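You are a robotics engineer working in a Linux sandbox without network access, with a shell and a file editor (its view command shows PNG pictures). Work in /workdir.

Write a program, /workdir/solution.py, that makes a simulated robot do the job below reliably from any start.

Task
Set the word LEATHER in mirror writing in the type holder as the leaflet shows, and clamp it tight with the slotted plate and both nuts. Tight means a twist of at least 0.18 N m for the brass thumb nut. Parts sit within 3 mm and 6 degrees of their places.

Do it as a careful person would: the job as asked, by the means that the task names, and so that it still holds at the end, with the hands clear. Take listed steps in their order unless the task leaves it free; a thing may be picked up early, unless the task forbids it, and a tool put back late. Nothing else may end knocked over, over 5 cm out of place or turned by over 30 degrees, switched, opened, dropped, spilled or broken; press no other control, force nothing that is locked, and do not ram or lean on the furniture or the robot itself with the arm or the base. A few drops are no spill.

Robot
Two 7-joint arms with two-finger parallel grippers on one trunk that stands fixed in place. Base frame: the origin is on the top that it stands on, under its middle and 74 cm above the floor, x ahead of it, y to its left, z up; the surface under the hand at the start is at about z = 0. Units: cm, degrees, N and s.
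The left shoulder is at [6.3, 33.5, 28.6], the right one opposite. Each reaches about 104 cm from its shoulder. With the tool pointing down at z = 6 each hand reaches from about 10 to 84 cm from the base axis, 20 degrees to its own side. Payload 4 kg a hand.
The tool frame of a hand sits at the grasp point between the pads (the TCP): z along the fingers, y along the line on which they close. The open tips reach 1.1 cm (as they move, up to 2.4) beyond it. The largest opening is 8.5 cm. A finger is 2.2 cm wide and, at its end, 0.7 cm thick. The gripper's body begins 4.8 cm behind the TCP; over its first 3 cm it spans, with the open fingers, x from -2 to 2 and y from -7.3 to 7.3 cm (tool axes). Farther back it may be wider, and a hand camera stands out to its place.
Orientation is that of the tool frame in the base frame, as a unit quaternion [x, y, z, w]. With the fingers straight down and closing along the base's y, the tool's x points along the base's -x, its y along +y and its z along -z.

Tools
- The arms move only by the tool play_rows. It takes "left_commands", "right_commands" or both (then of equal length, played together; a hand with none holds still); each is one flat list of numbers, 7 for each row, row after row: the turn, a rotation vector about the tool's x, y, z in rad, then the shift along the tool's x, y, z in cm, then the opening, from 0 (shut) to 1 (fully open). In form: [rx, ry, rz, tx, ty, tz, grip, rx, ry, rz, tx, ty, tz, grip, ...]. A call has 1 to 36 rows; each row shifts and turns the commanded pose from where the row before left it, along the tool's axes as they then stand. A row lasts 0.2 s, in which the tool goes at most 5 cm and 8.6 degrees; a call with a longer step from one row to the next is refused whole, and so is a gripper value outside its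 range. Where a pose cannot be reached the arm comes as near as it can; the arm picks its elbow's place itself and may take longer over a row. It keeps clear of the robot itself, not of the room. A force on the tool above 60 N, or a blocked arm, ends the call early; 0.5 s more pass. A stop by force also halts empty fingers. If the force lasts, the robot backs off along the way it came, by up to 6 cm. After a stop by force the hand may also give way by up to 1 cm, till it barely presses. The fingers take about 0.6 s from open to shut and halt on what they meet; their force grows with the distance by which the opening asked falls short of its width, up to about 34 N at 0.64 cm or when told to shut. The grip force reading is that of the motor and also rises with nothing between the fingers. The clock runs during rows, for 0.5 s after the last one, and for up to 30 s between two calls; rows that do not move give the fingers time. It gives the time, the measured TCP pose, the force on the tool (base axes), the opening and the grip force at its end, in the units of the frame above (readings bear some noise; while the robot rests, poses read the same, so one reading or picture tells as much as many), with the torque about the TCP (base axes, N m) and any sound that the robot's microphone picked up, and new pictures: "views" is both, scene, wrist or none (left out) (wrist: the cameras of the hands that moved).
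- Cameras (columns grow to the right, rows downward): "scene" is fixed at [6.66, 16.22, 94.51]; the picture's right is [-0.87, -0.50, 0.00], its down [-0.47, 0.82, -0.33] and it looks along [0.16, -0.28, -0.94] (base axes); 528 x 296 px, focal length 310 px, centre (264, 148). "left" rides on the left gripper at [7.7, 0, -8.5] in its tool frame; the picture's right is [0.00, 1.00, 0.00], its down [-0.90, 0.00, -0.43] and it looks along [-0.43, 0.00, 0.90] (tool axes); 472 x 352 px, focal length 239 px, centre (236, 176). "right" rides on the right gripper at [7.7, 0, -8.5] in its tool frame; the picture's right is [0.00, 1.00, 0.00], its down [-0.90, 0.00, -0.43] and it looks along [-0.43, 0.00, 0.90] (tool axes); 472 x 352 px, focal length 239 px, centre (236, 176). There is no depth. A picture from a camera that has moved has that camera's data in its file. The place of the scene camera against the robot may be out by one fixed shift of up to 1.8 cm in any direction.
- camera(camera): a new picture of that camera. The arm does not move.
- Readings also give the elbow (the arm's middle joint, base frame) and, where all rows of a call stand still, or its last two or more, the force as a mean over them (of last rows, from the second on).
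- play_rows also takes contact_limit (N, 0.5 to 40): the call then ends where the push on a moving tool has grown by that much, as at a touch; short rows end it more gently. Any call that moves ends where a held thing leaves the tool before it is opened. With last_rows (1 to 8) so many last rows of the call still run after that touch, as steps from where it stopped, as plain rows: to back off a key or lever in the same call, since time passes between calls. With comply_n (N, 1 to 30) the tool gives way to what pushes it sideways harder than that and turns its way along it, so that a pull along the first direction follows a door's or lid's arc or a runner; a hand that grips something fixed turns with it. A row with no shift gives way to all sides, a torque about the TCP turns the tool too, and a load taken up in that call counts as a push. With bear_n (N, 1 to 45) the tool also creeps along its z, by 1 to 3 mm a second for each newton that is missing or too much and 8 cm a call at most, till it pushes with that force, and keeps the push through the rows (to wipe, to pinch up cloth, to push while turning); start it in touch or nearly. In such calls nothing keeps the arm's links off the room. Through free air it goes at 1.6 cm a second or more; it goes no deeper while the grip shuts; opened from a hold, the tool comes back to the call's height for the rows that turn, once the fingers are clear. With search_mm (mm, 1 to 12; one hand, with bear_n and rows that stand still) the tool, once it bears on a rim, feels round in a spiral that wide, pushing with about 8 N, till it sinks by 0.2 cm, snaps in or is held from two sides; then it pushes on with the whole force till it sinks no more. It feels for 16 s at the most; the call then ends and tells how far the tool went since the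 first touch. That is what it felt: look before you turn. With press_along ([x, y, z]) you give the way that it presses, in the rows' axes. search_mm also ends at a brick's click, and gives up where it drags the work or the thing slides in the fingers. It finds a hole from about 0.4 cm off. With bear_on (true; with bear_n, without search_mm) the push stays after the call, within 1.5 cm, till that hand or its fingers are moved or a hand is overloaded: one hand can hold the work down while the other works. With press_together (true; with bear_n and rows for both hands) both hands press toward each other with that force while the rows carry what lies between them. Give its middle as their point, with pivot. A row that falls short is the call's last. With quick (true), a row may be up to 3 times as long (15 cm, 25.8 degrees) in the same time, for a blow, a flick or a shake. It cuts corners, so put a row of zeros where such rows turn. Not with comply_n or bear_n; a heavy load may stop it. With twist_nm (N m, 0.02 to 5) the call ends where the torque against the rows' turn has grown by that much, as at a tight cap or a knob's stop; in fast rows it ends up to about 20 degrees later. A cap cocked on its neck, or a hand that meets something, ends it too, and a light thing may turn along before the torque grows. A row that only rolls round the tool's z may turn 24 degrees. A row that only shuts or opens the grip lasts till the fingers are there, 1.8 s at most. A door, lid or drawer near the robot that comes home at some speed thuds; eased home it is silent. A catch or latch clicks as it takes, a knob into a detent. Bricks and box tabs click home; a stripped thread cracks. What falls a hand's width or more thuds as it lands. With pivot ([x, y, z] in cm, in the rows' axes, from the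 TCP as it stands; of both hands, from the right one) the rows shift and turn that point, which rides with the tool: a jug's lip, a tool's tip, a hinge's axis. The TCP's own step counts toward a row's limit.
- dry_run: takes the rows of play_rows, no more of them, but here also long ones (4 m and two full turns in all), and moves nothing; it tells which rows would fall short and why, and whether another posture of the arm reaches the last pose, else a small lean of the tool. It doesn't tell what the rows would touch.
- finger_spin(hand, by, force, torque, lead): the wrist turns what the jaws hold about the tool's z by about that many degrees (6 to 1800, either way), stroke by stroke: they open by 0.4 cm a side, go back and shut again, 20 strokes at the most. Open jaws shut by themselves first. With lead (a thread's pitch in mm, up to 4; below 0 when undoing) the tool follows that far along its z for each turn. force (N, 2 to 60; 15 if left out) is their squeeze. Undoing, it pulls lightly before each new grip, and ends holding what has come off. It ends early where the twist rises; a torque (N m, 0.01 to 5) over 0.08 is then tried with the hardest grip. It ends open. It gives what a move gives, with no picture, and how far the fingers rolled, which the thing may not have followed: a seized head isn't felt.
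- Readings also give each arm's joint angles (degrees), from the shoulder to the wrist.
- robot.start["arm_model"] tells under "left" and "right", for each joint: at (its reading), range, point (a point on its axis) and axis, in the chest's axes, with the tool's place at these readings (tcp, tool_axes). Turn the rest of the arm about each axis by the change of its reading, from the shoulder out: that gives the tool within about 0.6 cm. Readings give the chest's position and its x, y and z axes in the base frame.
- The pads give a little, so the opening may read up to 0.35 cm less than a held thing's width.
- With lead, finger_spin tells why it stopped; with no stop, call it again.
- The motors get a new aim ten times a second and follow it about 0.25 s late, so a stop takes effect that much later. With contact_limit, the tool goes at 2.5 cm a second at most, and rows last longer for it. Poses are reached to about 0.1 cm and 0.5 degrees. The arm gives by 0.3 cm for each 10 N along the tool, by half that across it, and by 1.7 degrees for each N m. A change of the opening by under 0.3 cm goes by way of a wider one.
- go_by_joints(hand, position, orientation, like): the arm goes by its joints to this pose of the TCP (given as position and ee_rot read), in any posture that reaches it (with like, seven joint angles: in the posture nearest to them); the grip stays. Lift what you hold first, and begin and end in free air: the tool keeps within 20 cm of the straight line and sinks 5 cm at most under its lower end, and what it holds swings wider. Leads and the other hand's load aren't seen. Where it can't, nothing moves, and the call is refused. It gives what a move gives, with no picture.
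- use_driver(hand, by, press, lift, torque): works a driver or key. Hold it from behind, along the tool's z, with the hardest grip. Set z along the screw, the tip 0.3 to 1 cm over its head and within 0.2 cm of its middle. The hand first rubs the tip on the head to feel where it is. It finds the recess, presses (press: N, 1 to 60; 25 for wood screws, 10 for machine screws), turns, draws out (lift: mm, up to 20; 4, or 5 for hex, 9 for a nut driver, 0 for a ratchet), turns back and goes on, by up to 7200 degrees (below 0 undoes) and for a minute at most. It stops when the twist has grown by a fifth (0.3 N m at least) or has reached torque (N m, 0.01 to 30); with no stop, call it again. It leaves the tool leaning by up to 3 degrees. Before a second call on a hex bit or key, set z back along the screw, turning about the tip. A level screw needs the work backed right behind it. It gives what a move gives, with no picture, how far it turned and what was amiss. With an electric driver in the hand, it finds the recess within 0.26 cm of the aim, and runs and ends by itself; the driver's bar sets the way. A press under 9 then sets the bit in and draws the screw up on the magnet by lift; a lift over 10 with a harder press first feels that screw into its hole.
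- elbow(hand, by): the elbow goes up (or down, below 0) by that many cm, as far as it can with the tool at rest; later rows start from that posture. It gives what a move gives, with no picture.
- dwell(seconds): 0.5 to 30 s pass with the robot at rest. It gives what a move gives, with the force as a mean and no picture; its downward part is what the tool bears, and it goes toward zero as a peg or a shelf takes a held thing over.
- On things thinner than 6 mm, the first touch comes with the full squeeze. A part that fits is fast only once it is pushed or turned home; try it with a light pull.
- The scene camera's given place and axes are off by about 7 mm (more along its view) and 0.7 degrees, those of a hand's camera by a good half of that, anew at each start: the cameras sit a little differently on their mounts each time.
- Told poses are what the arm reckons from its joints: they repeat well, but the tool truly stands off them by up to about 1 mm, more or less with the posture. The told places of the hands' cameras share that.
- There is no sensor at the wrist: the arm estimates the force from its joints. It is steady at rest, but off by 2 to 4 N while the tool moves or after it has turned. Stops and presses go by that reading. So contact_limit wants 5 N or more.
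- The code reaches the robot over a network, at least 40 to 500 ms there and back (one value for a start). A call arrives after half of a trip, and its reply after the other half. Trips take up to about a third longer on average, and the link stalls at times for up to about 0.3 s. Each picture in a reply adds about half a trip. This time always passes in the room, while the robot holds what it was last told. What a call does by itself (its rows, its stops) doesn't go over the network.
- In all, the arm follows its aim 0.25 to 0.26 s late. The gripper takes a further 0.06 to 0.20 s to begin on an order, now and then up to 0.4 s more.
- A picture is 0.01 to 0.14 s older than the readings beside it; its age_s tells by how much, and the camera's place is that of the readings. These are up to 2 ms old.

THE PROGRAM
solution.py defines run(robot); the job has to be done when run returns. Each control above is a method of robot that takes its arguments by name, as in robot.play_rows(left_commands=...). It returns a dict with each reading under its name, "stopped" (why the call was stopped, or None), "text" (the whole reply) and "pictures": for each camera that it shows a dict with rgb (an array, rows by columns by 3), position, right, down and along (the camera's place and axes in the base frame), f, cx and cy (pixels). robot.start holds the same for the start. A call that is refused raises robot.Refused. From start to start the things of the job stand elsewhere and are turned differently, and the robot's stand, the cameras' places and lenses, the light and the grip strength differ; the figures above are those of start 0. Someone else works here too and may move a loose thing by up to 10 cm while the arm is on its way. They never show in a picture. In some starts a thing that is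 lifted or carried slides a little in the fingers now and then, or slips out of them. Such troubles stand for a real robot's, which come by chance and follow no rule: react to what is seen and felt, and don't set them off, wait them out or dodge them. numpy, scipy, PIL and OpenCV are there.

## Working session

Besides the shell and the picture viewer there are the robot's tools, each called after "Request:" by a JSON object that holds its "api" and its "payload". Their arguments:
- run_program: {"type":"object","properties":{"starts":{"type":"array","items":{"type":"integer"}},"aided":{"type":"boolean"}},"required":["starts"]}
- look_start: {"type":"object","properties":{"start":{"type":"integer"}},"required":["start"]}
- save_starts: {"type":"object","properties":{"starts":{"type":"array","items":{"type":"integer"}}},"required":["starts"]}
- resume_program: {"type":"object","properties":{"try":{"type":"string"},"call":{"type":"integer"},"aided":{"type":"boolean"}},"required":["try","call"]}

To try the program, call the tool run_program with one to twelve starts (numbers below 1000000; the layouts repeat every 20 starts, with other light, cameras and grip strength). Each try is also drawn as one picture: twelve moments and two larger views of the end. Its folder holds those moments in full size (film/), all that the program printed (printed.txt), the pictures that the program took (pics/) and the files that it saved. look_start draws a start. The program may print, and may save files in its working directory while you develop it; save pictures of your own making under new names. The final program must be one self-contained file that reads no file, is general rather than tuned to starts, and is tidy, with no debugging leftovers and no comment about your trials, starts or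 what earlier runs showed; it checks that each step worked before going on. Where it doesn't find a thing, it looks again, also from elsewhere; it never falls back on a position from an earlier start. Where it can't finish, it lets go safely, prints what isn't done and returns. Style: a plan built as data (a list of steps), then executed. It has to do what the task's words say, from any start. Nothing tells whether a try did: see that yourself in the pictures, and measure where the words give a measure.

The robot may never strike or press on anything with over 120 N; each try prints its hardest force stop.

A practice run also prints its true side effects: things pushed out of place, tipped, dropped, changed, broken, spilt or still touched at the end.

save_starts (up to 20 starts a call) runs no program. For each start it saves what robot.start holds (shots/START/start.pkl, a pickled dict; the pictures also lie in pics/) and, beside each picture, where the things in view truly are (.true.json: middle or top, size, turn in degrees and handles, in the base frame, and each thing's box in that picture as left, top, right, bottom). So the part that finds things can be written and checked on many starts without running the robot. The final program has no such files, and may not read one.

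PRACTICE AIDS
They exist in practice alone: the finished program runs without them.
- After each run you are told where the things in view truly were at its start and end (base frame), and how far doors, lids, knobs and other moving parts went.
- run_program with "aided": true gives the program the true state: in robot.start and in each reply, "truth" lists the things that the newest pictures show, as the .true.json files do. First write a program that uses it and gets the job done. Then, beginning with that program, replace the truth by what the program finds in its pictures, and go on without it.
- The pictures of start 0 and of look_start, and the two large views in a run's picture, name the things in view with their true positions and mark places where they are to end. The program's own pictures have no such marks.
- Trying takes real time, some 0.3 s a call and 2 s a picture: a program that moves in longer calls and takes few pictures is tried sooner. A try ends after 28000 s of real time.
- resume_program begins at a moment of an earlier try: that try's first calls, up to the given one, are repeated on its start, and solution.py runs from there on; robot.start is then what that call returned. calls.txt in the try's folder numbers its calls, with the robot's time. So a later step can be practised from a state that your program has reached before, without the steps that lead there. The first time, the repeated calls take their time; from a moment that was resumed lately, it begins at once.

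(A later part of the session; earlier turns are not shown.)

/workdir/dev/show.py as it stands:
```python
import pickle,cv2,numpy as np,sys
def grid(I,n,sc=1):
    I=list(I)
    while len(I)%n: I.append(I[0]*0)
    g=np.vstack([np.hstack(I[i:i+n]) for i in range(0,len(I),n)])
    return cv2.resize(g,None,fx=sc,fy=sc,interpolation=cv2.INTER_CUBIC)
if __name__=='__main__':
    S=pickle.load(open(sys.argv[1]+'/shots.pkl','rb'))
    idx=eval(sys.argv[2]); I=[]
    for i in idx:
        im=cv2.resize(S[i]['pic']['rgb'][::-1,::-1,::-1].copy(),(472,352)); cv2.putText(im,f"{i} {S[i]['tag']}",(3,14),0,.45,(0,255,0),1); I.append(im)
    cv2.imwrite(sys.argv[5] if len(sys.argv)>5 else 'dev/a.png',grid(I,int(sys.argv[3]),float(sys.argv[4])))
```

```bash
cd /workdir; cat src/e_bench.py
```

```text
# ------------------------------------------------------------------------------ the bench

# Tool places for looking over the table: x, y, z, the way the camera faces, and its lift.
OVERVIEWS = [
    [(35, 10, 38, 270, 0), (36, 0, 38, 180, 0), (30, -10, 38, 90, 0), (28, -10, 38, 10, 15),
     (34, 12, 38, 0, 15)],
    [(36, 26, 34, 0, 0), (38, -16, 34, 0, 0), (30, 22, 34, 90, 0), (24, 0, 34, 180, 0),
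     (30, -16, 34, 250, 0)],
]
# Tool places for measuring the holder: X, Y, Z in its frame, and the way the camera faces.
HOLDER_VIEWS = [(-4, 2, 18, 0), (0, -7, 24, 70), (-2, 0, 11, 90), (4, -2, 18, 180), (2, 0, 11, 270)]
# Where a thing lies beside the tool when it is looked at closely.
NEAR_VIEWS = [(1.5, 5), (1.5, -5)]
PLATE_VIEWS = [(3, 6), (3, -6)]
SIDE_VIEWS = [(2, -11), (7.5, 0), (2, 11), (-8, 0)]
SPARE_VIEWS = [(7, 6), (7, -6), (-5, 7), (-5, -7), (5, 14), (5, -14)]
FREE_HEIGHT = 5.2
LEVEL = (0.3, 0.3, 0.01, 0.01, 0.01)
AROUND = [(0, 0, 0)] + list(circle((0, 0, 0), 0.3, 6)[:, :3])


class Bench:
    """What is known of the things on the table, and how the arms get about among them."""

    def __init__(self, robot):
        self.robot = robot
        self.arm, self.idle = Arm(robot, "left"), Arm(robot, "right")
        self.holder = self.board = self.leaflet = None
        self.rest, self.loose, self.placed = [], [], {}
        self.overviews, self.last_views, self.taken_from = [], [], None
        self.barred, self.used_places = [], []

    # ---- room to move

    def tall_things(self):
        boxes = MAST + [box(5, 5, (0, 34)).at(shift(*arm.foot[:2])) for arm in (self.arm, self.idle)]
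        if self.holder is not None:
            boxes += [box((45 * s, 90 * s), 90, (0, 30)).at(self.holder) for s in (-1, 1)]
        return boxes + [self.leaflet] * bool(self.leaflet)

    def placed_boxes(self, but=None):
        return [one.at(self.holder) for part in self.placed.values() if part.kind != but
                for one in part.boxes()]

    def fixtures(self):
        holder = [one.at(self.holder) for one in HOLDER + STUDS + [RED_BAR]]
        return holder + self.rest + [self.board] * bool(self.board)

    def low_things(self, but=None):
        loose = [one for part in self.loose if part is not but for one in part.boxes()]
        return self.fixtures() + self.placed_boxes() + loose

    def links_clear(self, arm, joints):
        other = self.idle if arm is self.arm else self.arm
        links = arm.links(joints)
        return (clearance(links, MAST + [self.leaflet] * bool(self.leaflet)) > 0
                and clearance(links[:20], MAST) > 7
                and norm(links[:, None] - other.parked_links, axis=2).min() > 13)

    def posture(self, arm, pose):
        return next((joints for joints in arm.postures(pose) if self.links_clear(arm, joints)), None)

    def effort(self, arm, pose, bulk):
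        """How far the joints must turn to come down on this pose: inf if the arm cannot."""
        column = np.vstack([put(shift(z=z) @ pose, bulk) for z in (0, 3.5, 7)])
        barred = any(abs(pose - other)[:3, 3].max() < 1 and abs(pose - other)[:3, :3].max() < 0.15
                     for other in self.barred)
        if barred or clearance(column, self.tall_things()) < 0.4:
            return np.inf
        low, high = self.posture(arm, pose), self.posture(arm, shift(z=7) @ pose)
        return np.inf if low is None or high is None else abs(low - arm.joints).max()

    def way_clear(self, start, end):
        arm, bulk = self.arm, self.arm.bulk()
        way = np.linspace(start, end, int(abs(end - start).max() / 3) + 3)
        points = np.vstack([put(arm.chain(joints)[0], bulk) for joints in way[1:]])
        low = points[points[:, 2] < FREE_HEIGHT]
        if len(low) and (low[:, 2].min() < TYPE_HEIGHT + 0.4 or not arm.load
                         or clearance(low, self.low_things()) < 1.5):
            return False
        return (clearance(points, self.tall_things()) > 0.25
                and all(self.links_clear(arm, joints) for joints in way[1:-1]))

    def hop(self, goal):
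        """Swing the tool over this pose, as low as the way is clear. Gives whether it could."""
        arm = self.arm
        for height in [3.8, 5.5] * bool(arm.load) + [6.5, 9, 13, 20, 30, 40]:
            start, end = (shift(z=max(height - put(pose, arm.bulk())[:, 2].min(), 0)) @ pose
                          for pose in (arm.aim, goal))
            first, last = arm.solve(start, arm.joints), self.posture(arm, end)
            if first is None or last is None or not self.way_clear(first, last):
                continue
            if start[2, 3] > arm.aim[2, 3] + 0.2:
                arm.move(start)
            with suppress(self.robot.Refused):
                arm.swing(end, last)
                return True
        return False

    def travel(self, goal):
        """Bring the tool over this pose, by way of the table's middle if need be."""
        hub = flat(34, 4 * self.arm.side, 36, 130 * self.arm.side) @ DOWN
        leave, come = (shift(*(hub - pose)[:3, 3] / 2) @ pose for pose in (self.arm.aim, goal))
        detours = (self.hop(via) and self.hop(goal) for via in (come, leave, hub, come))
        if not self.hop(goal) and not any(detours):
            self.barred.append(goal)
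            raise Trouble(f"the {self.arm.hand} arm has no clear way")

    def route(self, start, end):
        """The corners of a way between two points that keeps over bare table as far as it can."""
        stops = put(self.holder @ shift(y=5), grid(24, 16, 4).reshape(-1, 3))
        reach = norm((stops - self.arm.foot)[:, :2], axis=1)
        room = np.min([one.distance(stops + (0, 0, 10)) for one in self.tall_things()], axis=0)
        stops = np.vstack([start, end, stops[(room > 8) & (reach > 30) & (reach < 72)]]) * (1, 1, 0)
        ways = np.linspace(stops[:, None], stops, 12)
        length, risk = norm(ways[-1] - ways[0], axis=2), 1
        for harm, boxes in ((5, self.fixtures()), (5, [part.boxes()[0] for part in self.loose]),
                            (10, self.placed_boxes())):
            over = np.any([one.distance(ways + (0, 0, 1.5)) < 3 for one in boxes + MAST[:1]], axis=0)
            risk += harm * over.mean(0)
        _, onward = dijkstra(6 + length * (risk + length / 80), indices=1, return_predecessors=True)
        corners = [onward[0]]
        while corners[-1] != 1:
            corners.append(onward[corners[-1]])
        return stops[corners[:-1]]

    def carry(self, goal):
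        """Bring the held part over this pose of the tool, round other things rather than over them."""
        arm = self.arm
        corners, last = self.route(arm.aim[:3, 3], goal[:3, 3]), self.posture(arm, goal)
        for index, corner in enumerate(corners if last is not None else []):
            tool = arm.chain(arm.joints + (last - arm.joints) / (len(corners) - index))[0]
            self.hop(shift(*corner - put(tool, arm.load.middle)) @ tool)
        self.travel(goal)

    def use(self, arm):
        """Make this arm the working one, and park the other."""
        if arm is not self.arm:
            self.travel(self.arm.park)
            self.arm, self.idle = arm, self.arm
        if arm.holder is None:
            self.calibrate()
        self.holder = arm.holder

    # ---- looking

    def look_from(self, pose):
        self.travel(pose)
        if self.arm.aim[2, 3] > pose[2, 3] + 0.5:
            self.arm.move(pose)
        self.arm.grip(WIDE_OPEN)
        return self.arm.look()

    def look_over(self, places):
        side = self.arm.side
        poses = [flat(x, y * side, z, yaw * side) @ turn(y=-lift) @ DOWN for x, y, z, yaw, lift in places]
        return [self.look_from(pose) for pose in poses
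                if self.effort(self.arm, pose, hand_points(WIDE_OPEN)) < np.inf]

    def look_at(self, point, offsets=NEAR_VIEWS, height=9.5):
        """At least two pictures of a point, with the hand turned as little as will do."""
        for spare, lift, arm in product(([], SPARE_VIEWS), (0, 6), (self.arm, self.idle)):
            for yaw in sorted(range(-180, 180, 20), key=abs):
                above = flat(*point[:2], point[2] + height + lift, heading(arm.aim @ DOWN) + yaw) @ DOWN
                poses = [above @ shift(-x, -y) for x, y in offsets + spare]
                poses = [pose for pose in poses if pose[0, 3] > 2
                         and self.effort(arm, pose, hand_points(WIDE_OPEN)) < 250][:len(offsets)]
                if len(poses) >= max(2, len(offsets) - 1):
                    self.use(arm)
                    return [self.masked(self.look_from(pose)) for pose in poses]
        return []

    def masked(self, view):
        """The view without the brass that is printed on the leaflet or already in the holder."""
        view.blank(view.brass, self.placed_boxes(PLATE) + [self.leaflet] * bool(self.leaflet), 0.25)
        return view

    def calibrate(self, views=()):
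        """Measure the holder and the camera's mount together, from all round."""
        arm, views = self.arm, list(views)
        for x, y, z, yaw in HOLDER_VIEWS:
            poses = [self.holder @ flat(x * arm.side, y + out, z, 90 + yaw * arm.side) @ DOWN
                     for out in (0, 4, 8)]
            poses = [pose for pose in poses if self.effort(arm, pose, hand_points(WIDE_OPEN)) < np.inf]
            views += [self.look_from(pose) for pose in poses[:1]]
        holder, share = fit_outline(views, holder_outline, self.holder, (1, 1, 0.03, 0.03, 0.03, 3),
                                    (20, 14, 10, 6, 4, 3, 2, 1.5, 1.5), 0.4)
        if share < 0.6:
            arm.camera.mount = np.eye(4)
            raise Trouble("the pictures of the holder do not agree")
        ring = put(holder, circle((0, 0, 0), 1, 60)[:, :3] * (15, 6, 0))
        hues = [view.at(view.hue, ring)[view.at(view.clear, ring) > 0.99] for view in views]
        arm.camera.table_hue = np.median(np.vstack(hues), axis=0)
        self.holder = arm.holder = flat(*holder[:2, 3], 0, heading(holder))
        return views

    def sight_holder(self, views, hide=()):
        """The holder's pose as the arm reckons it in the posture of these pictures."""
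        views = [view.without(self.placed_boxes() + list(hide)) for view in views]
        pose, share = fit_outline(views, holder_outline, self.holder,
                                  (0.05, 0.05, 0.02, 0.01, 0.01, 0.2), (4, 2.5, 2, 1.5))
        return pose if share > 0.5 and apart(pose[:3, 3], self.holder[:3, 3]) < 0.35 else self.holder

    # ---- knowing where things are

    def on_holder(self, point):
        return HOLDER[0].at(self.holder).distance(np.r_[point[:2], 0.5]) < 0

    def on_board(self, point):
        return bool(self.board) and self.board.distance(np.r_[point[:2], 0.5]) < 0

    def floor_at(self, point):
        """About the height at which a part would stand at this point."""
        if self.on_holder(point):
            return 3.0 if PLATE_SEAT in self.placed else 1.9
        return 0.7 * self.on_board(point)

    def read(self, view, point):
        """The standing type or flat nut that the view shows toward this point, or None."""
        def at(height):
            return view.eye + (point - view.eye) * (height - view.eye[2]) / (point[2] - view.eye[2])

        floor = self.floor_at(at(self.floor_at(point) + 1))
        x, y, _ = at(floor + 0.8)
        return (read_nut(view, np.r_[x, y, floor + NUT_HEIGHT], 1.2)
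                or read_type(view, np.r_[x, y, floor + TYPE_HEIGHT], 1.4))

    def enter(self, part):
        """List a part, unless what stands there has been seen from nearer by."""
        twins = [other for other in self.loose if (other.kind == PLATE) == (part.kind == PLATE)
                 and apart(other.middle, part.middle) < {PLATE: np.inf, SPOT: 2}.get(other.kind, 1.2)]
        if all(other.kind == SPOT or other.seen_from > part.seen_from for other in twins):
            self.loose = [other for other in self.loose if other not in twins] + [part]
            if part.kind == PLATE and abs(part.pose[2, 3] - 1.4) < 0.6 and lean(part.pose) < 2:
                stand = flat(*part.middle[:2], 0, heading(part.pose))
                if not self.floor_at(part.middle):
                    self.rest = [one.at(stand) for one in PLATE_REST]

    def note(self, view):
        """List the brass in a picture that the parts known so far do not explain."""
        def known(limit):
            return [one for part in self.loose if part.kind not in (SPOT, PLATE)
                    and part.seen_from < limit * norm(view.eye - part.middle) for one in part.boxes()]

        for point in brass_spots(view, known(1.2)):
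            if norm(point - view.eye) < min(30, 1.35 * view.eye[2]) and view.shows(point, 1.3):
                part = self.read(view, point)
                if part:
                    self.enter(part)
        for point in brass_spots(view, known(np.inf)):
            listed = any(apart(point, part.middle) < (2.5 if part.kind == SPOT else 1.5)
                         for part in self.loose if part.kind != PLATE)
            if not listed and point[0] > -5 and apart(point, self.holder[:3, 3]) < 44:
                self.loose.append(Part(SPOT, flat(*point[:2], self.floor_at(point))))

    def take_stock(self, views):
        self.overviews += views
        for view in sorted(views, key=lambda view: view.eye[2]):
            self.board = self.board or find_board(view, self.holder[:3, 3])
        for view in views:
            self.note(self.masked(view))
            if PLATE_SEAT not in self.placed and not any(part.kind == PLATE for part in self.loose):
                plate = find_plate(view, [one.at(self.holder) for one in HOLDER])
                if plate:
                    self.enter(plate)

    def settled(self, views, part):
        """The part measured from all views, or None. Only the plate is allowed a slope."""
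        sight = (part.middle - views[0].eye) / (part.middle[2] - views[0].eye[2])
        tries = np.outer((-0.6, 0, 0.6, 1.2), sight)
        if part.kind == PLATE:
            views = [view.without(self.placed_boxes()) for view in views]
            pose = refit(views, part, (0.5, 0.5, 0.5, 1, 4, 4), tries)
        else:
            pose = refit(views, part, (0.5, 0.5, 0.5, 0.01, 0.01, 8), tries)
        if pose is None:
            return None
        if abs(pose[2, 0]) < 0.02 and lean(pose) < 5:
            pose = flat(*pose[:2, 3], pose[2, 3] * (pose[2, 3] > 0.25), heading(pose))
        return Part(part.kind, pose, 0.0)

    def examine_plate(self, thing):
        views = self.look_at(thing.middle, PLATE_VIEWS, 16)
        plate = views and self.settled(views, thing)
        for hide, view in product(([one.at(self.holder) for one in HOLDER], []), views):
            if not plate:
                guess = find_plate(view, hide, thing.middle, 14)
                plate = guess and self.settled(views, guess)
        return plate, views

    def neighbours(self, thing, views):
        """The boxes of the brass parts round a thing. Those that are gone count as unread again."""
        boxes = self.placed_boxes(PLATE)
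        for part in self.loose:
            if part is thing or part.kind in (SPOT, STRANGER, PLATE) or apart(part.middle, thing.middle) > 6:
                continue
            poses = (refit([view], part, (*LEVEL, 5), AROUND) for view in views if view.shows(part.middle))
            pose = part.pose if part.rough else next((pose for pose in poses if pose is not None), None)
            if pose is None:
                part.kind, part.seen_from = SPOT, np.inf
            else:
                part.pose = pose
                boxes += part.boxes()
        return boxes

    def confirmed(self, part, view, views, others):
        """A reading from one view measured from all, unless it is one of the other parts."""
        if part and clearance(part.middle, others) > 0:
            also = [other for other in views if other is not view and other.shows(part.middle)]
            return self.settled([view] + also, part)
        return None

    def examine_brass(self, thing):
        point, views, sightings = thing.middle, [], []
        for offsets in (NEAR_VIEWS, SIDE_VIEWS):
            fresh = self.look_at(point, offsets)
            views += fresh
            part = fresh and thing.seen_from <= 1 and not thing.rough and self.settled(fresh, thing)
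            if part and apart(part.middle, point) < 0.4 and self.floor_at(point):
                return part, views
            others = self.neighbours(thing, views)
            for view in fresh:
                spots = brass_spots(view, others, point[2])
                spot = min(spots + [point + (3, 0, 0)], key=lambda spot: apart(spot, point))
                seen = apart(spot, point) < 2.8
                sightings += [(view, spot)] * bool(seen)
                part = self.confirmed(self.read(view, spot if seen else point), view, fresh, others)
                if part:
                    return part, views
            if not sightings:
                return None, views
        stranger = Part(STRANGER, flat(*sightings[0][1][:2], self.floor_at(point)))
        return len(sightings) > 2 and self.make_out(sightings, views, others) or stranger, views

    def make_out(self, sightings, views, others):
        """The part that is not where a standing one would be, from its brass in several views."""
        rays = [(spot - view.eye) / norm(spot - view.eye) for view, spot in sightings]
        centre, miss = meeting([view.eye for view, _ in sightings], rays)
        if miss > 2 or not -0.5 < centre[2] < 7:
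            return None
        part = fit_fallen([view.without(others) for view, _ in sightings], centre,
                          [seat.kind for seat in SEATS if seat not in self.placed])
        if not part or part.fallen:
            return part
        for view in views:
            reading = (read_nut(view, put(part.pose, (0, 0, NUT_HEIGHT)), 0.8)
                       or read_type(view, put(part.pose, (0, 0, TYPE_HEIGHT)), 0.8))
            reading = self.confirmed(reading, view, views[:2], others)
            if reading:
                return reading
        return None if self.on_board(centre) and part.kind != NUT else part

    def examine(self, thing):
        """Look closely where a thing was, and list what is there now."""
        point = thing.middle
        part, views = self.examine_plate(thing) if thing.kind == PLATE else self.examine_brass(thing)
        self.loose = [other for other in self.loose if other is not thing
                      and (other.kind != SPOT or apart(other.middle, point) > 4)]
        self.last_views = views
        for other in self.loose:
            other.seen_from = max(other.seen_from, 1.0)
        if part:
            self.enter(part)
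        for view in views:
            self.note(view)
        return part

    def urgency(self, part, kind):
        """From 0 up, how soon a part should be seen to when one of this kind is wanted, or None."""
        if (part.kind == PLATE and kind != PLATE) or part.kind == STRANGER:
            return None
        if self.on_holder(part.middle):
            x, _, z = put(inv(self.holder), part.middle)
            return 30 + x - 2 * z
        reasons = (part.kind == kind and not part.rough, part.rough and kind != PLATE,
                   part.kind == SPOT and kind != PLATE, part.seen_from > 1 and kind in FONT)
        return next((100 * rank + apart(part.middle, self.arm.aim[:3, 3])
                     for rank, reason in enumerate(reasons, 1) if reason), None)

    def find(self, kind):
        """A freshly measured part: one astray on the holder, one of this kind, or one that may be."""
        for places in OVERVIEWS + [None]:
            for _ in range(15):
                ranks = [(self.urgency(part, kind), part) for part in self.loose]
                ranks = [rank for rank in ranks if rank[0] is not None]
                if not ranks:
                    break
                part = self.examine(min(ranks, key=itemgetter(0))[1])
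                if part and self.urgency(part, kind) is not None:
                    return part
            if places:
                self.loose = [part for part in self.loose if part.kind not in (SPOT, STRANGER)]
                self.take_stock(self.look_over(places))
        self.use(self.idle)
        self.loose = [Part(SPOT, part.pose) for part in self.loose if part.kind != PLATE]
        raise Trouble(f"no {kind} is to be seen")
```

```bash
cd /workdir; cat src/f_grasp.py src/g_job.py
```

```text
# ------------------------------------------------------------------- seats and grasp plans

@dataclass(frozen=True)
class Seat:
    """Where a part belongs, in the holder's frame."""
    kind: str
    x: float
    z: float

    def pose(self, yaw=0):
        return flat(self.x, 0, self.z, yaw)

    def ways_in(self, tool):
        """The like poses in which the part can be put in, with the tool here in the part's frame."""
        def suits(tool):
            if self.kind == NUT:
                return norm(tool[:2, 3]) < 0.1
            off_neighbour = self.kind == PLATE or tool[0, 3] + 1.2 < FONT[self.kind][0] / 2
            return abs(tool[1, 1]) > 0.9 and off_neighbour and tool[2, 3] < 4.2

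        return [self.pose(yaw) for yaw in range(0, 360, PERIOD[self.kind])
                if lean(tool @ DOWN) < 1 and suits(turn(z=yaw) @ tool)]


def type_seats():
    """The types lie packed against the pocket's first end; the last one sits amid the play."""
    widths = np.array([FONT[letter][0] for letter in WORD])
    places = POCKET_END - np.cumsum(widths + 0.01) + widths / 2
    places[-1] = (places[-1] + widths[-1] / 2 - POCKET_END) / 2
    return [Seat(letter, x, POCKET_FLOOR) for letter, x in zip(WORD, places)]


TYPE_SEATS = type_seats()
PLATE_SEAT = Seat(PLATE, 0, HOLDER_HEIGHT)
NUT_SEATS = [Seat(NUT, x, STUD_HEIGHT - 0.43) for x in (STUD_X, -STUD_X)]
SEATS = TYPE_SEATS + [PLATE_SEAT] + NUT_SEATS

QUARTER_TURNS = [turn(*vector) for vector in Rotation.create_group("O").as_rotvec(degrees=True)]
PAD = grid(1.05, 1.85, 0.1).reshape(-1, 3)[:, [0, 2, 1]] - (0, 0, 1.85)


@dataclass
class Grasp:
    """The tool's pose in the part's frame, the part's width there and the opening to come with."""
    tool: np.ndarray
    width: float
    opening: float
    cost: float = 0.0


def holds_across(part, frame, half, tilt):
    """Grasps on one pair of a part's faces, by depth, offset and opening; the firmest first."""
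    width = round(2 * half[1], 1)
    offsets = {PLATE: (1.5,), NUT: (0.4, 0.8)}.get(part.kind, (abs(1.25 - half[0]), 0.9, 1.3))
    face = half * (0.3, 1, 1) if part.kind == NUT and not part.fallen else half
    grasps = []
    for depth, offset in product((1.6, 1.1, 0.8, 0.45, 0.35), np.r_[0, offsets, np.negative(offsets)]):
        tip = shift(offset, 0, depth - half[2] - 1.1 * abs(np.sin(np.radians(tilt)))) @ turn(y=tilt)
        area = (abs(put(tip, PAD)) < face).all(1).sum() / 100
        if depth < 2 * half[2] - 0.01 and area > 0.3:
            cost = 0.7 / area + 0.3 * abs(offset) + abs(tilt) / 60
            grasps += [Grasp(frame @ tip @ shift(z=-tips(width)), width, width + play, cost + extra)
                       for play, extra in ((1.6, 0), (0.7, 0.4))]
    return sorted(grasps, key=lambda grasp: grasp.cost)


def grasp_frames(kind):
    """Each way to face the part squarely: the tool's axes at its middle, its half sizes on them."""
    for spin, quarter in product(range(0, 90, PERIOD[kind]), QUARTER_TURNS):
        held = solids(kind)[0]
        if kind in FONT and abs(quarter[2, 1]) > 0.5:
            held = box(*held.half[:2], (0, TYPE_HEIGHT))
        elif kind in FONT and abs(quarter[1, 1]) * quarter[2, 2] > 0.5:
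            held = solids(kind)[1]
        half = held.half[[0, 0, 2]] if kind == NUT else held.half
        yield held.pose @ turn(z=spin) @ quarter, half @ abs(quarter[:3, :3])


def grasps_for(bench, part, tilts, suits=lambda tool: True):
    """For each attitude of the tool, the grasp that best keeps clear of the things round the part."""
    near = [one for one in bench.low_things(part) + MAST if one.distance(part.middle) < 12]
    frames = list(grasp_frames(part.kind))
    steepest = min(lean(part.pose @ frame @ DOWN) for frame, _ in frames)
    for (frame, sides), tilt in product(frames, tilts):
        if lean(part.pose @ frame @ DOWN) > steepest + 1 or sides[1] > 3:
            continue
        over_foot = part.kind in FONT and abs(frame[1, 1]) > 0.5 and sides[1] < 1
        foot = part.boxes()[1:] if over_foot else []
        best = None
        for grasp in holds_across(part, frame, sides, tilt):
            if (best and grasp.cost + 0.4 > best.cost) or not suits(grasp.tool):
                continue
            points = put(part.pose @ grasp.tool,
                         np.vstack([hand_points(grasp.opening), hand_points(grasp.width)]))
            room = clearance(points, near + foot) if points[:, 2].min() > 0.03 else 0
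            grasp.cost += 0.2 / np.clip(room, 0.01, 0.5)
            if room > 0.08 and (not best or grasp.cost < best.cost):
                best = grasp
        if best:
            yield best


def free_spots(bench, part):
    """Bare places on the table; first the roomy ones near the part that both arms reach."""
    spots = put(bench.holder @ shift(y=4), grid(30, 20, 2).reshape(-1, 3))
    patches = spots[:, None] + grid(2, 2, 1).reshape(-1, 3)
    bare = np.max([view.at(view.bare_table, patches) for view in bench.overviews], axis=0).mean(1)
    room = np.min([one.distance(spots) for one in bench.low_things(part)]
                  + [one.distance(spots) - 4 for one in bench.tall_things()], axis=0)
    reach = np.array([norm((spots - arm.foot)[:, :2], axis=1) for arm in (bench.arm, bench.idle)])
    strain = np.maximum(abs(reach - 50) - 18, 0).sum(0)
    cost = norm((spots - part.middle)[:, :2], axis=1) + 8 * strain - 5 * room.clip(0, 7) - 100 * bare
    for place in bench.used_places:
        cost += 12 * (norm((spots - place)[:, :2], axis=1) < 6)
    return spots[room > 3][np.argsort(cost[room > 3])][:60:4]


def can_go_on(bench, pose, low):
    """Whether an arm can come at a part in this pose in the way that its next move needs."""
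    bulk, bearing = hand_points(4.0), np.degrees(np.arctan2(pose[1, 2], pose[0, 2]))
    if abs(pose[2, 2]) < 0.5:
        tools = [flat(*pose[:2, 3], 1.2, bearing + yaw) @ turn(y=55) @ shift(z=3.5) @ DOWN
                 for yaw in (-8, 8)]
    else:
        tools = [flat(*pose[:2, 3], 3.5, heading(pose) + yaw) @ DOWN for yaw in (0, 180)]
    return (all(clearance(put(tool, bulk), low) > 0.2 for tool in tools)
            and any(all(bench.effort(arm, tool, bulk) < np.inf for tool in tools)
                    for arm in (bench.arm, bench.idle)))


def standing_places(bench, arm, part, grasp, attitude):
    """Poses on the bare table at which the arm can leave the part in this attitude."""
    bulk, low = hand_points(grasp.opening), bench.low_things(part)
    lying = Part(part.kind, attitude)
    attitude = shift(*-lying.middle[:2], -lying.corners()[:, 2].min()) @ attitude
    if lean(attitude @ grasp.tool @ DOWN) > 62 or put(attitude @ grasp.tool, bulk)[:, 2].min() < 0.03:
        return
    across = grasp.tool @ turn(z=90)
    unturned = heading(part.pose @ across) - heading(attitude @ across)
    points = np.vstack([put(grasp.tool, bulk), surface(solids(part.kind), 1.5)])
    for spot, yaw in product(free_spots(bench, part), sorted(range(-180, 180, 20), key=abs)):
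        pose = flat(*spot[:2], 0, unturned + yaw) @ attitude
        if (clearance(put(pose, points), low) > 0.8 and bench.effort(arm, pose @ grasp.tool, bulk) < np.inf
                and abs(bench.posture(arm, pose @ grasp.tool)[6]) < 130):
            yield pose


def way_in(bench, arm, seat, grasp):
    """Of the seat's like poses, the one that twists this arm least, or None."""
    postures = [(bench.posture(arm, bench.holder @ pose @ grasp.tool), pose)
                for pose in seat.ways_in(grasp.tool)]
    postures = [(abs(joints[6]), pose) for joints, pose in postures if joints is not None]
    return min(postures, key=itemgetter(0))[1] if postures else None


def plan_move(bench, part, seat):
    """(arm, grasp, goal, direct): into the seat, or else to where the part can be taken better."""
    options = []
    unpropped = clearance(surface(part.boxes(), 0.5), bench.fixtures()) > 0.5 and lean(part.pose) < 1
    if part.kind == seat.kind and not part.rough and (unpropped or part.kind == PLATE):
        options += [(grasp.cost, grasp, None) for grasp in grasps_for(bench, part, [0], seat.ways_in)]
    attitudes = [(1.5, turn())]
    if part.fallen:
        sides = [(5, pose) for s in (-1, 1) for pose in (turn(y=90 * s), turn(x=98 * s))]
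        attitudes += [(1.5, DOWN)] if part.kind == NUT else sides
        attitudes += [(8, part.pose)]
    for grasp in grasps_for(bench, part, (0, 35, -35, 55, -55) if part.fallen else (0, 20, -20)):
        options += [(grasp.cost + extra, grasp, attitude) for extra, attitude in attitudes]
    options = [(cost + change, arm, grasp, attitude) for cost, grasp, attitude in options
               for change, arm in ((0, bench.arm), (0.8, bench.idle))]
    makeshifts, low = [], bench.low_things(part)
    for _, arm, grasp, attitude in sorted(options, key=itemgetter(0)):
        if len(makeshifts) > 500:
            break
        if bench.effort(arm, part.pose @ grasp.tool, hand_points(grasp.opening)) == np.inf:
            continue
        if attitude is None:
            goal = way_in(bench, arm, seat, grasp)
            if goal is not None:
                return arm, grasp, goal, True
            continue
        for goal in standing_places(bench, arm, part, grasp, attitude):
            makeshifts.append((arm, grasp, goal, False))
            if can_go_on(bench, goal, low):
                return makeshifts[-1]
    if makeshifts:
        return makeshifts[0]
    bench.barred.clear()
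    raise Trouble(f"there is no way to take hold of the {part.kind}")


# ------------------------------------------------------------------------- handling parts

TORQUE = 0.28


def pick(bench, part, grasp):
    """Take hold of the part, after a last look from just above it."""
    arm, tool = bench.arm, part.pose @ grasp.tool
    arm.grip(grasp.opening)
    bench.travel(tool)
    over = part.corners()[:, 2].max() + 1 - put(tool, hand_points(grasp.opening))[:, 2].min()
    arm.move(shift(z=max(over, 2.5)) @ tool)
    view = bench.masked(arm.look())
    if part.rough:
        pose = part.pose if brass_match(view, part.middle)(part) > 0.2 else None
    else:
        pose = refit([view], part, (*LEVEL, 2), AROUND)
    if pose is None or apart(pose[:3, 3], part.pose[:3, 3]) > 0.6:
        raise Trouble(f"the {part.kind} is no longer where it was")
    part.pose, tool = pose, pose @ grasp.tool
    if arm.feel(tool) and arm.aim[2, 3] > tool[2, 3] + 0.25:
        bench.barred.append(tool)
        raise Trouble(f"the fingers met something beside the {part.kind}")
    arm.grip(0)
    if abs(arm.width - grasp.width) > (0.65 if part.rough else 0.3):
        bench.barred.append(tool)
        raise Trouble(f"the fingers did not close on the {part.kind}")
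    bench.loose.remove(part)
    bench.taken_from, arm.load = part.pose, Part(part.kind, inv(grasp.tool), rough=part.rough)


def sight_load(arm, view, doubt, tries):
    """Measure anew where the held part sits in the fingers. Gives how far that is from before."""
    before = arm.load.pose
    pose = refit([view], Part(arm.load.kind, view.tool @ before), doubt, tries, 0.12)
    if pose is not None:
        arm.load.pose = inv(view.tool) @ pose
    return norm((arm.load.pose - before)[:3, 3])


def lift(arm):
    if arm.feel(shift(z=2) @ arm.aim, 0.5, 15):
        arm.grip(arm.width + 0.8)
        raise Trouble("the part does not come free")


def lower_over(bench, tool):
    """Go to just above everything on the table, over this pose of the tool."""
    arm = bench.arm
    if arm.load and arm.load.kind != PLATE:
        bench.carry(tool)
    else:
        bench.travel(tool)
    low = shift(z=FREE_HEIGHT - put(tool, arm.bulk())[:, 2].min()) @ tool
    if arm.aim[2, 3] > low[2, 3] + 0.5:
        arm.move(low)


def let_go(arm):
    arm.grip(arm.width + 0.8)
    arm.rise(3.5)


def set_down(bench, pose):
    """Leave the held part on the table at this pose."""
    arm = bench.arm
    tool = pose @ inv(arm.load.pose)
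    lower_over(bench, tool)
    if not arm.feel(shift(z=1) @ tool, 0.5):
        arm.feel(shift(z=-0.3) @ tool, 0.15, 6)
    bench.loose.append(Part(arm.load.kind, pose, 1.0, arm.load.rough))
    bench.used_places.append(pose[:3, 3])
    let_go(arm)


def insert(bench, seat, goal):
    """Aim the held part at its seat by sight, and feel it in."""
    arm = bench.arm
    aside = shift(-0.3 if seat.kind in FONT else 0)
    lower_over(bench, bench.holder @ aside @ goal @ inv(arm.load.pose))
    view = arm.look()
    doubt = (0.3, 0.1, 0.2, 0.05, 3, 1) if seat.kind == PLATE else (0.02, 0.02, 0.3, 0.01, 0.01, 0.01)
    if sight_load(arm, view, doubt, np.outer((0, 0.25, 0.5, 0.75), (0, 0, -1))) > 0.7:
        raise Slip(f"the {seat.kind} has slid in the fingers")
    holder = bench.sight_holder([view], [one.at(view.tool) for one in arm.load.boxes()])
    tool, beside = (holder @ way @ goal @ inv(arm.load.pose) for way in (shift(), aside))
    high, proud = {PLATE: (2.5, 0.5), NUT: (0.9, 0.25)}.get(seat.kind, (0.9, 0.35))
    touched = arm.feel(shift(z=high + 0.1) @ beside, 0.4) or arm.feel(shift(z=high) @ tool, 0.4)
    if not touched:
        arm.feel(shift(z=-0.3) @ tool, 0.15, 6)
    if arm.measured()[2, 3] > tool[2, 3] + proud:
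        arm.play([arm.aim] * 2, bear_n=8, search_mm=3)
    if arm.measured()[2, 3] > tool[2, 3] + proud:
        raise Trouble(f"the {seat.kind} does not go in")
    bench.loose.append(Part(seat.kind, holder @ goal, 1.0))
    if seat.kind == NUT:
        arm.spin(720, TORQUE)
    let_go(arm)


def look_at_seat(bench, seat, ahead=0):
    return bench.look_at(put(bench.holder, (seat.x + ahead, 0, seat.z + 0.5)))


def in_seat(bench, seat, views):
    """The part that the views show rightly in this seat, in the holder's frame, or None."""
    holder = bench.sight_holder(views)
    part = bench.settled(views, Part(seat.kind, holder @ seat.pose()))
    if part is None:
        return None
    pose = inv(holder) @ part.pose
    square = lean(pose) < 3 and (seat.kind == NUT or abs(heading(pose)) < 6)
    near = apart(pose[:3, 3], (seat.x, 0)) < 0.3 and pose[2, 3] < seat.z + 0.35
    return Part(seat.kind, pose) if square and near else None


def proofread(bench, seats):
    """See that these types sit right. From one that does not, the word counts as not set."""
    views = []
    for seat in seats:
        for ahead in (None, -1.8, 0.5):
            views = views if ahead is None else look_at_seat(bench, seat, ahead)
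            if views and in_seat(bench, seat, views):
                break
        else:
            for later in TYPE_SEATS[TYPE_SEATS.index(seat):]:
                if later in bench.placed and PLATE_SEAT not in bench.placed:
                    bench.loose.append(Part(later.kind, bench.holder @ bench.placed.pop(later).pose, 1.0))
            raise Trouble(f"the {seat.kind} does not sit right")


def advance(bench, seat):
    """Make one move toward filling the seat, or see that it is filled."""
    part = bench.find(seat.kind)
    if part.kind == seat.kind and apart(put(inv(bench.holder), part.middle), (seat.x, 0)) < 0.5:
        seated = in_seat(bench, seat, bench.last_views[:2])
        if seated:
            bench.loose.remove(part)
            bench.placed[seat], bench.used_places = seated, []
            return
    arm, grasp, goal, direct = plan_move(bench, part, seat)
    bench.use(arm)
    pick(bench, part, grasp)
    if direct:
        sight_load(arm, arm.look(), (*LEVEL, 0.01), AROUND[:1])
    lift(arm)
    if direct:
        insert(bench, seat, goal)
    else:
        set_down(bench, goal)


# -------------------------------------------------------------------------------- the job

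def park_arms(bench):
    for arm in (bench.arm, bench.idle):
        arm.swing(arm.park, arm.parked)


def survey(bench):
    """Find and measure the holder, then whatever stands round it."""
    views = []
    for places in OVERVIEWS:
        views += bench.look_over(places)
        bench.leaflet = find_leaflet(views)
        bench.holder = next((pose for pose in map(find_holder, views) if pose is not None), None)
        if bench.holder is not None and bench.leaflet:
            break
    if bench.holder is None:
        raise Trouble("the type holder is not to be seen")
    bench.take_stock(bench.calibrate(views))


def set_part(bench, seat):
    """Fill this seat, and first any earlier one whose part has been upset."""
    for due in SEATS[:SEATS.index(seat) + 1]:
        for _ in range(10):
            if due not in bench.placed:
                advance(bench, due)
        if due not in bench.placed:
            raise Trouble(f"the {due.kind} is still not in its place")


def check_word(bench):
    set_part(bench, TYPE_SEATS[-1])
    proofread(bench, TYPE_SEATS)


def tighten(bench, seat):
    """Turn the nut until it takes the torque, and takes it again without turning."""
    grasp = Grasp(shift(z=tips(2.5) - 0.1) @ DOWN, 2.5, 3.8)
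    ways = [(arm, way_in(bench, arm, seat, grasp)) for arm in (bench.arm, bench.idle)]
    arm, goal = next(((arm, goal) for arm, goal in ways if goal is not None), (None, None))
    if arm is None:
        raise Trouble("neither arm reaches the nut")
    bench.use(arm)
    for _ in range(6):
        arm.grip(grasp.opening)
        lower_over(bench, bench.holder @ goal @ grasp.tool)
        if arm.feel(bench.sight_holder([arm.look()]) @ goal @ grasp.tool):
            raise Trouble("the fingers do not get round the nut")
        tight = arm.spin(900, TORQUE)
        arm.rise(3.5)
        if tight:
            return
    raise Trouble("the nut does not take the torque")


def check_clamp(bench):
    for seat in NUT_SEATS:
        nut = in_seat(bench, seat, look_at_seat(bench, seat))
        if not nut or nut.pose[2, 3] > HOLDER_HEIGHT + PLATE_HEIGHT + 0.35:
            raise Trouble("a nut is not down on the plate")


def withdraw(bench):
    bench.travel(bench.arm.park)


PLAN = [
    ("raise both arms", park_arms, ()),
    ("survey the table", survey, ()),
    *[(f"set the {seat.kind} type", set_part, (seat,)) for seat in TYPE_SEATS],
    ("proofread the word", check_word, ()),
    ("lay on the slotted plate", set_part, (PLATE_SEAT,)),
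    ("start the right nut", set_part, (NUT_SEATS[0],)),
    ("start the left nut", set_part, (NUT_SEATS[1],)),
    ("tighten the left nut", tighten, (NUT_SEATS[1],)),
    ("tighten the right nut", tighten, (NUT_SEATS[0],)),
    ("try the left nut again", tighten, (NUT_SEATS[1],)),
    ("see that both nuts are down", check_clamp, ()),
    ("proofread the clamped word", check_word, ()),
]
ATTEMPTS, REPEATS = 25, 5


def recover(bench):
    """Leave the working hand empty and slack, and look where a part has fallen."""
    arm = bench.arm
    if arm.load:
        poses = standing_places(bench, arm, Part(arm.load.kind, arm.aim @ arm.load.pose),
                                Grasp(inv(arm.load.pose), arm.width, arm.width + 0.8), turn())
        set_down(bench, next(poses, bench.taken_from))
    elif arm.opening == 0:
        let_go(arm)
    if arm.lost_at is not None:
        place, arm.lost_at = arm.lost_at, None
        bench.take_stock(bench.look_at(place, PLATE_VIEWS, 17))
        if clearance(place, bench.placed_boxes()) < 8 and len(bench.placed) < len(WORD):
            proofread(bench, list(bench.placed))


def carry_out(bench, name, action, arguments):
    """Try a step until it has worked, or keeps failing in the same way. Gives whether it has."""
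    troubles = Counter()
    for _ in range(ATTEMPTS):
        try:
            recover(bench)
            action(bench, *arguments)
            return True
        except (Trouble, bench.robot.Refused, np.linalg.LinAlgError, cv2.error) as trouble:
            print(f"Trying to {name}: {trouble}")
            troubles[str(trouble)] += not isinstance(trouble, Slip)
            if troubles[str(trouble)] == REPEATS:
                break
    return False


def run(robot):
    bench, undone = Bench(robot), list(PLAN)
    while undone and carry_out(bench, *undone[0]):
        undone.pop(0)
    carry_out(bench, "take the hands clear", withdraw, ())
    print("Not done: " + "; ".join(step[0] for step in undone) if undone else "LEATHER is set and clamped.")
```

```bash
cd /workdir; cat src/z_log.py; ls dev runs; cat dev/build.sh dev/lib.py
```

```text
# ---- development wrapper
import pickle, time, traceback
np.set_printoptions(precision=2, suppress=True, linewidth=220)
_LOG = {'file': 'log.txt', 'calls': [], 'robot': None, 'depth': 0}
def _log(*a):
    with open(_LOG['file'], 'a') as f: f.write(f"{len(_LOG['calls']):3d} " + ' ' * _LOG['depth'] + ' '.join(map(_fmt, a)) + '\n')
def _fmt(x):
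    if isinstance(x, np.ndarray) and x.shape == (4, 4):
        t = lean(x @ DOWN) if x[2, 2] < -.3 else lean(x)
        return f"<{x[0,3]:.2f} {x[1,3]:.2f} {x[2,3]:.2f} y{heading(x):.1f}" + (f" t{t:.1f}" if t > .05 else '') + ('v>' if x[2, 2] < -.3 else '>')
    if isinstance(x, Part): return {SPOT: '?', STRANGER: '!'}.get(x.kind, x.kind) + _fmt(x.pose)
    if isinstance(x, Box): return 'Box' + _fmt(x.pose) + str(x.half)
    if isinstance(x, Grasp): return f"Grasp({_fmt(x.tool)} w{x.width} o{x.opening:.1f} c{x.cost:.2f})"
    if isinstance(x, Arm): return x.hand
    if isinstance(x, View): return f"V{getattr(x, 'n', '')}"
    if isinstance(x, Seat): return f"Seat({x.kind} {x.x:.2f})"
    if isinstance(x, Bench): return ''
    if isinstance(x, (list, tuple)): return '[' + ' '.join(map(_fmt, x)) + ']'
    if isinstance(x, np.ndarray): return str(x.round(1).tolist())
    if isinstance(x, float): return f"{x:.2f}"
    return str(x)
def _traced(f, name, entry=False):
    def g(*a, **k):
        if entry: _log('>', name, *a)
        _LOG['depth'] += 1; t = time.process_time()
        try: r = f(*a, **k)
        except Trouble as e:
            if not hasattr(e, 'told'): e.told = 1; _log('TROUBLE', name, e)
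            raise
        finally: _LOG['depth'] -= 1
        if not entry: _log(name, *a, '->', r, f"({time.process_time() - t:.1f}s)")
        return r
    return g
for _n in 'find_holder find_leaflet find_board fit_fallen plan_move in_seat'.split(): globals()[_n] = _traced(globals()[_n], _n)
for _n in 'pick insert set_down'.split(): globals()[_n] = _traced(globals()[_n], _n, True)
for _n in 'examine settled route'.split(): setattr(Bench, _n, _traced(getattr(Bench, _n), _n))
def _wrap(owner, name, after):
    f = owner[name] if isinstance(owner, dict) else getattr(owner, name)
    def g(*a, **k):
        r = f(*a, **k); after(r, *a); return r
    owner.__setitem__(name, g) if isinstance(owner, dict) else setattr(owner, name, g)
_wrap(Bench, 'take_stock', lambda r, b, *a: _log('stock', b.loose))
_wrap(Bench, 'calibrate', lambda r, b, *a: _log('calibrated', b.arm, b.holder, b.arm.camera.mount[:3, 3], angles(b.arm.camera.mount)))
_wrap(Bench, 'sight_holder', lambda r, b, v, *a: _log('holder', v, r))
_wrap(Arm, 'look', lambda r, a: setattr(r, 'n', len(_LOG['calls']) - 1))
_wrap(globals(), 'sight_load', lambda r, a, v, *d: _log('load', v, a.load, 'at', v.tool @ a.load.pose, 'moved', r))
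_carry_out = carry_out
def carry_out(bench, name, *a):
    _LOG['bench'] = bench; _log('STEP', name, 't', bench.arm.reply['time'])
    return _carry_out(bench, name, *a)
class _Spy:
    def __init__(s, robot): s.robot, s.start, s.Refused = robot, robot.start, robot.Refused
    def __getattr__(s, name):
        def call(**k):
            if len(_LOG['calls']) > _LOG.get('limit', 1000): raise SystemError('call limit')
            try: r = getattr(s.robot, name)(**k)
            except s.robot.Refused as e:
                _log('REFUSED', name, k, e); _LOG['calls'].append((name, k, str(e))); raise
            h = k.get('hand') or ('left' if 'left_commands' in k else 'right')
            if r.get('stopped') or name == 'finger_spin' or 'bear_n' in k:
                _log(name, {a: b for a, b in k.items() if 'commands' not in a}, np.array(r[h + '_position']), np.array(r[h + '_force']), r[h + '_grip_width'],
                     [l[:70] for l in r['text'].split('\n') if not l.startswith(('left_', 'right_', 'time', 'chest')) and 'allow a turn' not in l and 'head pan' not in l])
            if r.get('truth') and r.get('pictures') and h + '_position' in r:
                near = [f"{t['name'].replace('letter ', '')[:5]}{t['centre']}{t['yaw']}/{t['tilt']}" for t in r['truth'] if apart(t['centre'], r[h + '_position']) < 2]
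                if near: _log('   truth', *near)
            _LOG['calls'].append((name, k, r))
            return r
        return call
_run = run
_print = print
def print(*a, **k):
    _print(*a, **k)
    if a and str(a[0]).startswith(('Trying', 'Not done')): _log('PRINT', *a)
def run(robot):
    try: _run(_Spy(robot))
    except Exception: _log(traceback.format_exc()); raise
    finally:
        b = _LOG.get('bench'); _log('END t', b.arm.reply['time'], 'cpu', time.process_time())
        if _LOG['file'] == 'log.txt':
            pickle.dump((robot.start, _LOG['calls'], {a.hand: (a.camera.mount, a.camera.table_hue, a.holder) for a in (b.arm, b.idle)}), open('calls.pkl', 'wb'))
dev:
a.png
b.png
base0.py
base1.py
build.sh
c.png
cal004.pkl
cal007.pkl
calls.py
cams007.pkl
exp1.py
fake.py
glyphs.pkl
lay.py
lib.py
m0.png
m1.png
met.py
mont.py
nuts.py
pics.py
show.py
slides.py
slips.py
spins.py
t1.py
t10.py
t11.py
t12.py
t13.py
t14.py
t15.py
t16.py
t17.py
t18.py
t2.py
t3.py
t4.py
t5.py
t6.py
t7.py
t8.py
t9.py

runs:
002_start1
003_start16
004_start16
005_start16
006_start0
006_start4
006_start7
007_start20
007_start21
007_start22
007_start24
007_start26
007_start27
007_start31
007_start32
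007_start35
007_start37
007_start38
007_start39
008_start0
008_start1
008_start10
008_start9
009_start0
009_start1
009_start10
009_start9
010_start10
011_start10
012_start100
012_start101
012_start102
012_start104
012_start110
012_start112
014_start18
015_start122
015_start123
015_start124
015_start126
015_start127
015_start128
015_start129
015_start131
015_start132
015_start133
015_start137
015_start138
cd /workdir; if [ "$1" = final ]; then cat src/[a-y]_*.py > solution.py; else cat src/[a-z]_*.py $1 > solution.py; fi; python -m py_compile solution.py && wc -l solution.py; rm -rf __pycache__
import sys,pickle,time,json,glob
sys.path.insert(0,'/workdir/dev')
from show import grid as montage
for _f in sorted(glob.glob('/workdir/src/[a-y]_*.py')): exec(compile(open(_f).read(),_f,'exec'))
np.set_printoptions(precision=2,suppress=True,linewidth=190)
def six(T): return np.r_[T[:3,3],angles(T)]
def kind_of(t):
    n=t['name']; return n[7].upper() if n.startswith('letter') else 'nut' if 'nut' in n else 'plate' if n=='slotted plate' else n
def start_truth(st):
    T={}
    for c in('scene','left','right'):
        for t in json.load(open(f'/workdir/shots/{st%20}/pics/000_{c}.true.json'))['things']: T[t['name'],tuple(t['centre'])]=t
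    return list(T.values())
def centre(part): return put(part.pose,[0,0,{'nut':.55,'plate':.25}.get(part.kind,1.4)])
def compare(part,truth):
    c=centre(part); t=min(truth,key=lambda t:norm(c-t['centre'])); per=180 if part.kind in('H','plate') else 360
    return kind_of(t),c-t['centre'],0 if part.kind=='nut' else (heading(part.pose)-t['yaw']+per/2)%per-per/2
class Run:
    def __init__(s,d):
        s.dir=glob.glob(f'/workdir/runs/{d}')[0] if d[0]!='/' else d; s.name=s.dir.split('start')[-1]
        s.start,s.calls,cams=pickle.load(open(s.dir+'/calls.pkl','rb')); s.cam={}; s.holder={}
        for h in cams:
            s.cam[h]=Camera(s.start['pictures'][h],s.tool(s.start,h)); s.cam[h].mount,s.cam[h].table_hue,s.holder[h]=cams[h]
        s.log=open(s.dir+'/log.txt').read().split('\n')
    def tool(s,r,h): return nudge(np.r_[r[h+'_position'],Rotation.from_quat(r[h+'_ee_rot']).as_rotvec(degrees=True)])
    def view(s,i):
        r=s.calls[i][2]; h,p=list(r['pictures'].items())[0]; v=View(p,s.cam[h],round(r[h+'_grip_width'],1)); v.truth=r.get('truth'); v.n=i; v.hand=h; return v
def runs(p): return (Run(d) for d in sorted(glob.glob(f'/workdir/runs/{p}*')))
def sub(f,a,b):
    f=glob.glob(f'/workdir/src/{f}*')[0]; s=open(f).read(); assert s.count(a)==1,(f,a,s.count(a)); open(f,'w').write(s.replace(a,b))
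def sheet(ims,c,name='a'):
    ims=list(ims)
    while len(ims)%c: ims.append(ims[0]*0)
    cv2.imwrite(f'/workdir/dev/{name}.png',np.vstack([np.hstack(ims[i:i+c]) for i in range(0,len(ims),c)])[...,::-1])
def crop(v,point,r=50,k=2,label='',parts=(),pts=None):
    c=v.project(np.array(point,float)); im=sample(v.rgb,c+grid(r,r,1/k)[...,:2]).astype(np.uint8).copy()
    for p in parts:
        for b in p.boxes():
            P=(v.project(b.corners())-c+r)*k
            for i,j in combinations(range(8),2):
                if (SIGNS[i]==SIGNS[j]).sum()==2: cv2.line(im,tuple(np.int32(P[i]*16)),tuple(np.int32(P[j]*16)),(0,255,255),1,cv2.LINE_AA,4)
    if pts is not None:
        for P in (v.project(pts)-c+r)*k: cv2.circle(im,tuple(np.int32(P*16)),8,(0,255,255),-1,cv2.LINE_AA,4)
    cv2.putText(im,str(label),(3,14),0,.45,(255,0,255),1); return im
```

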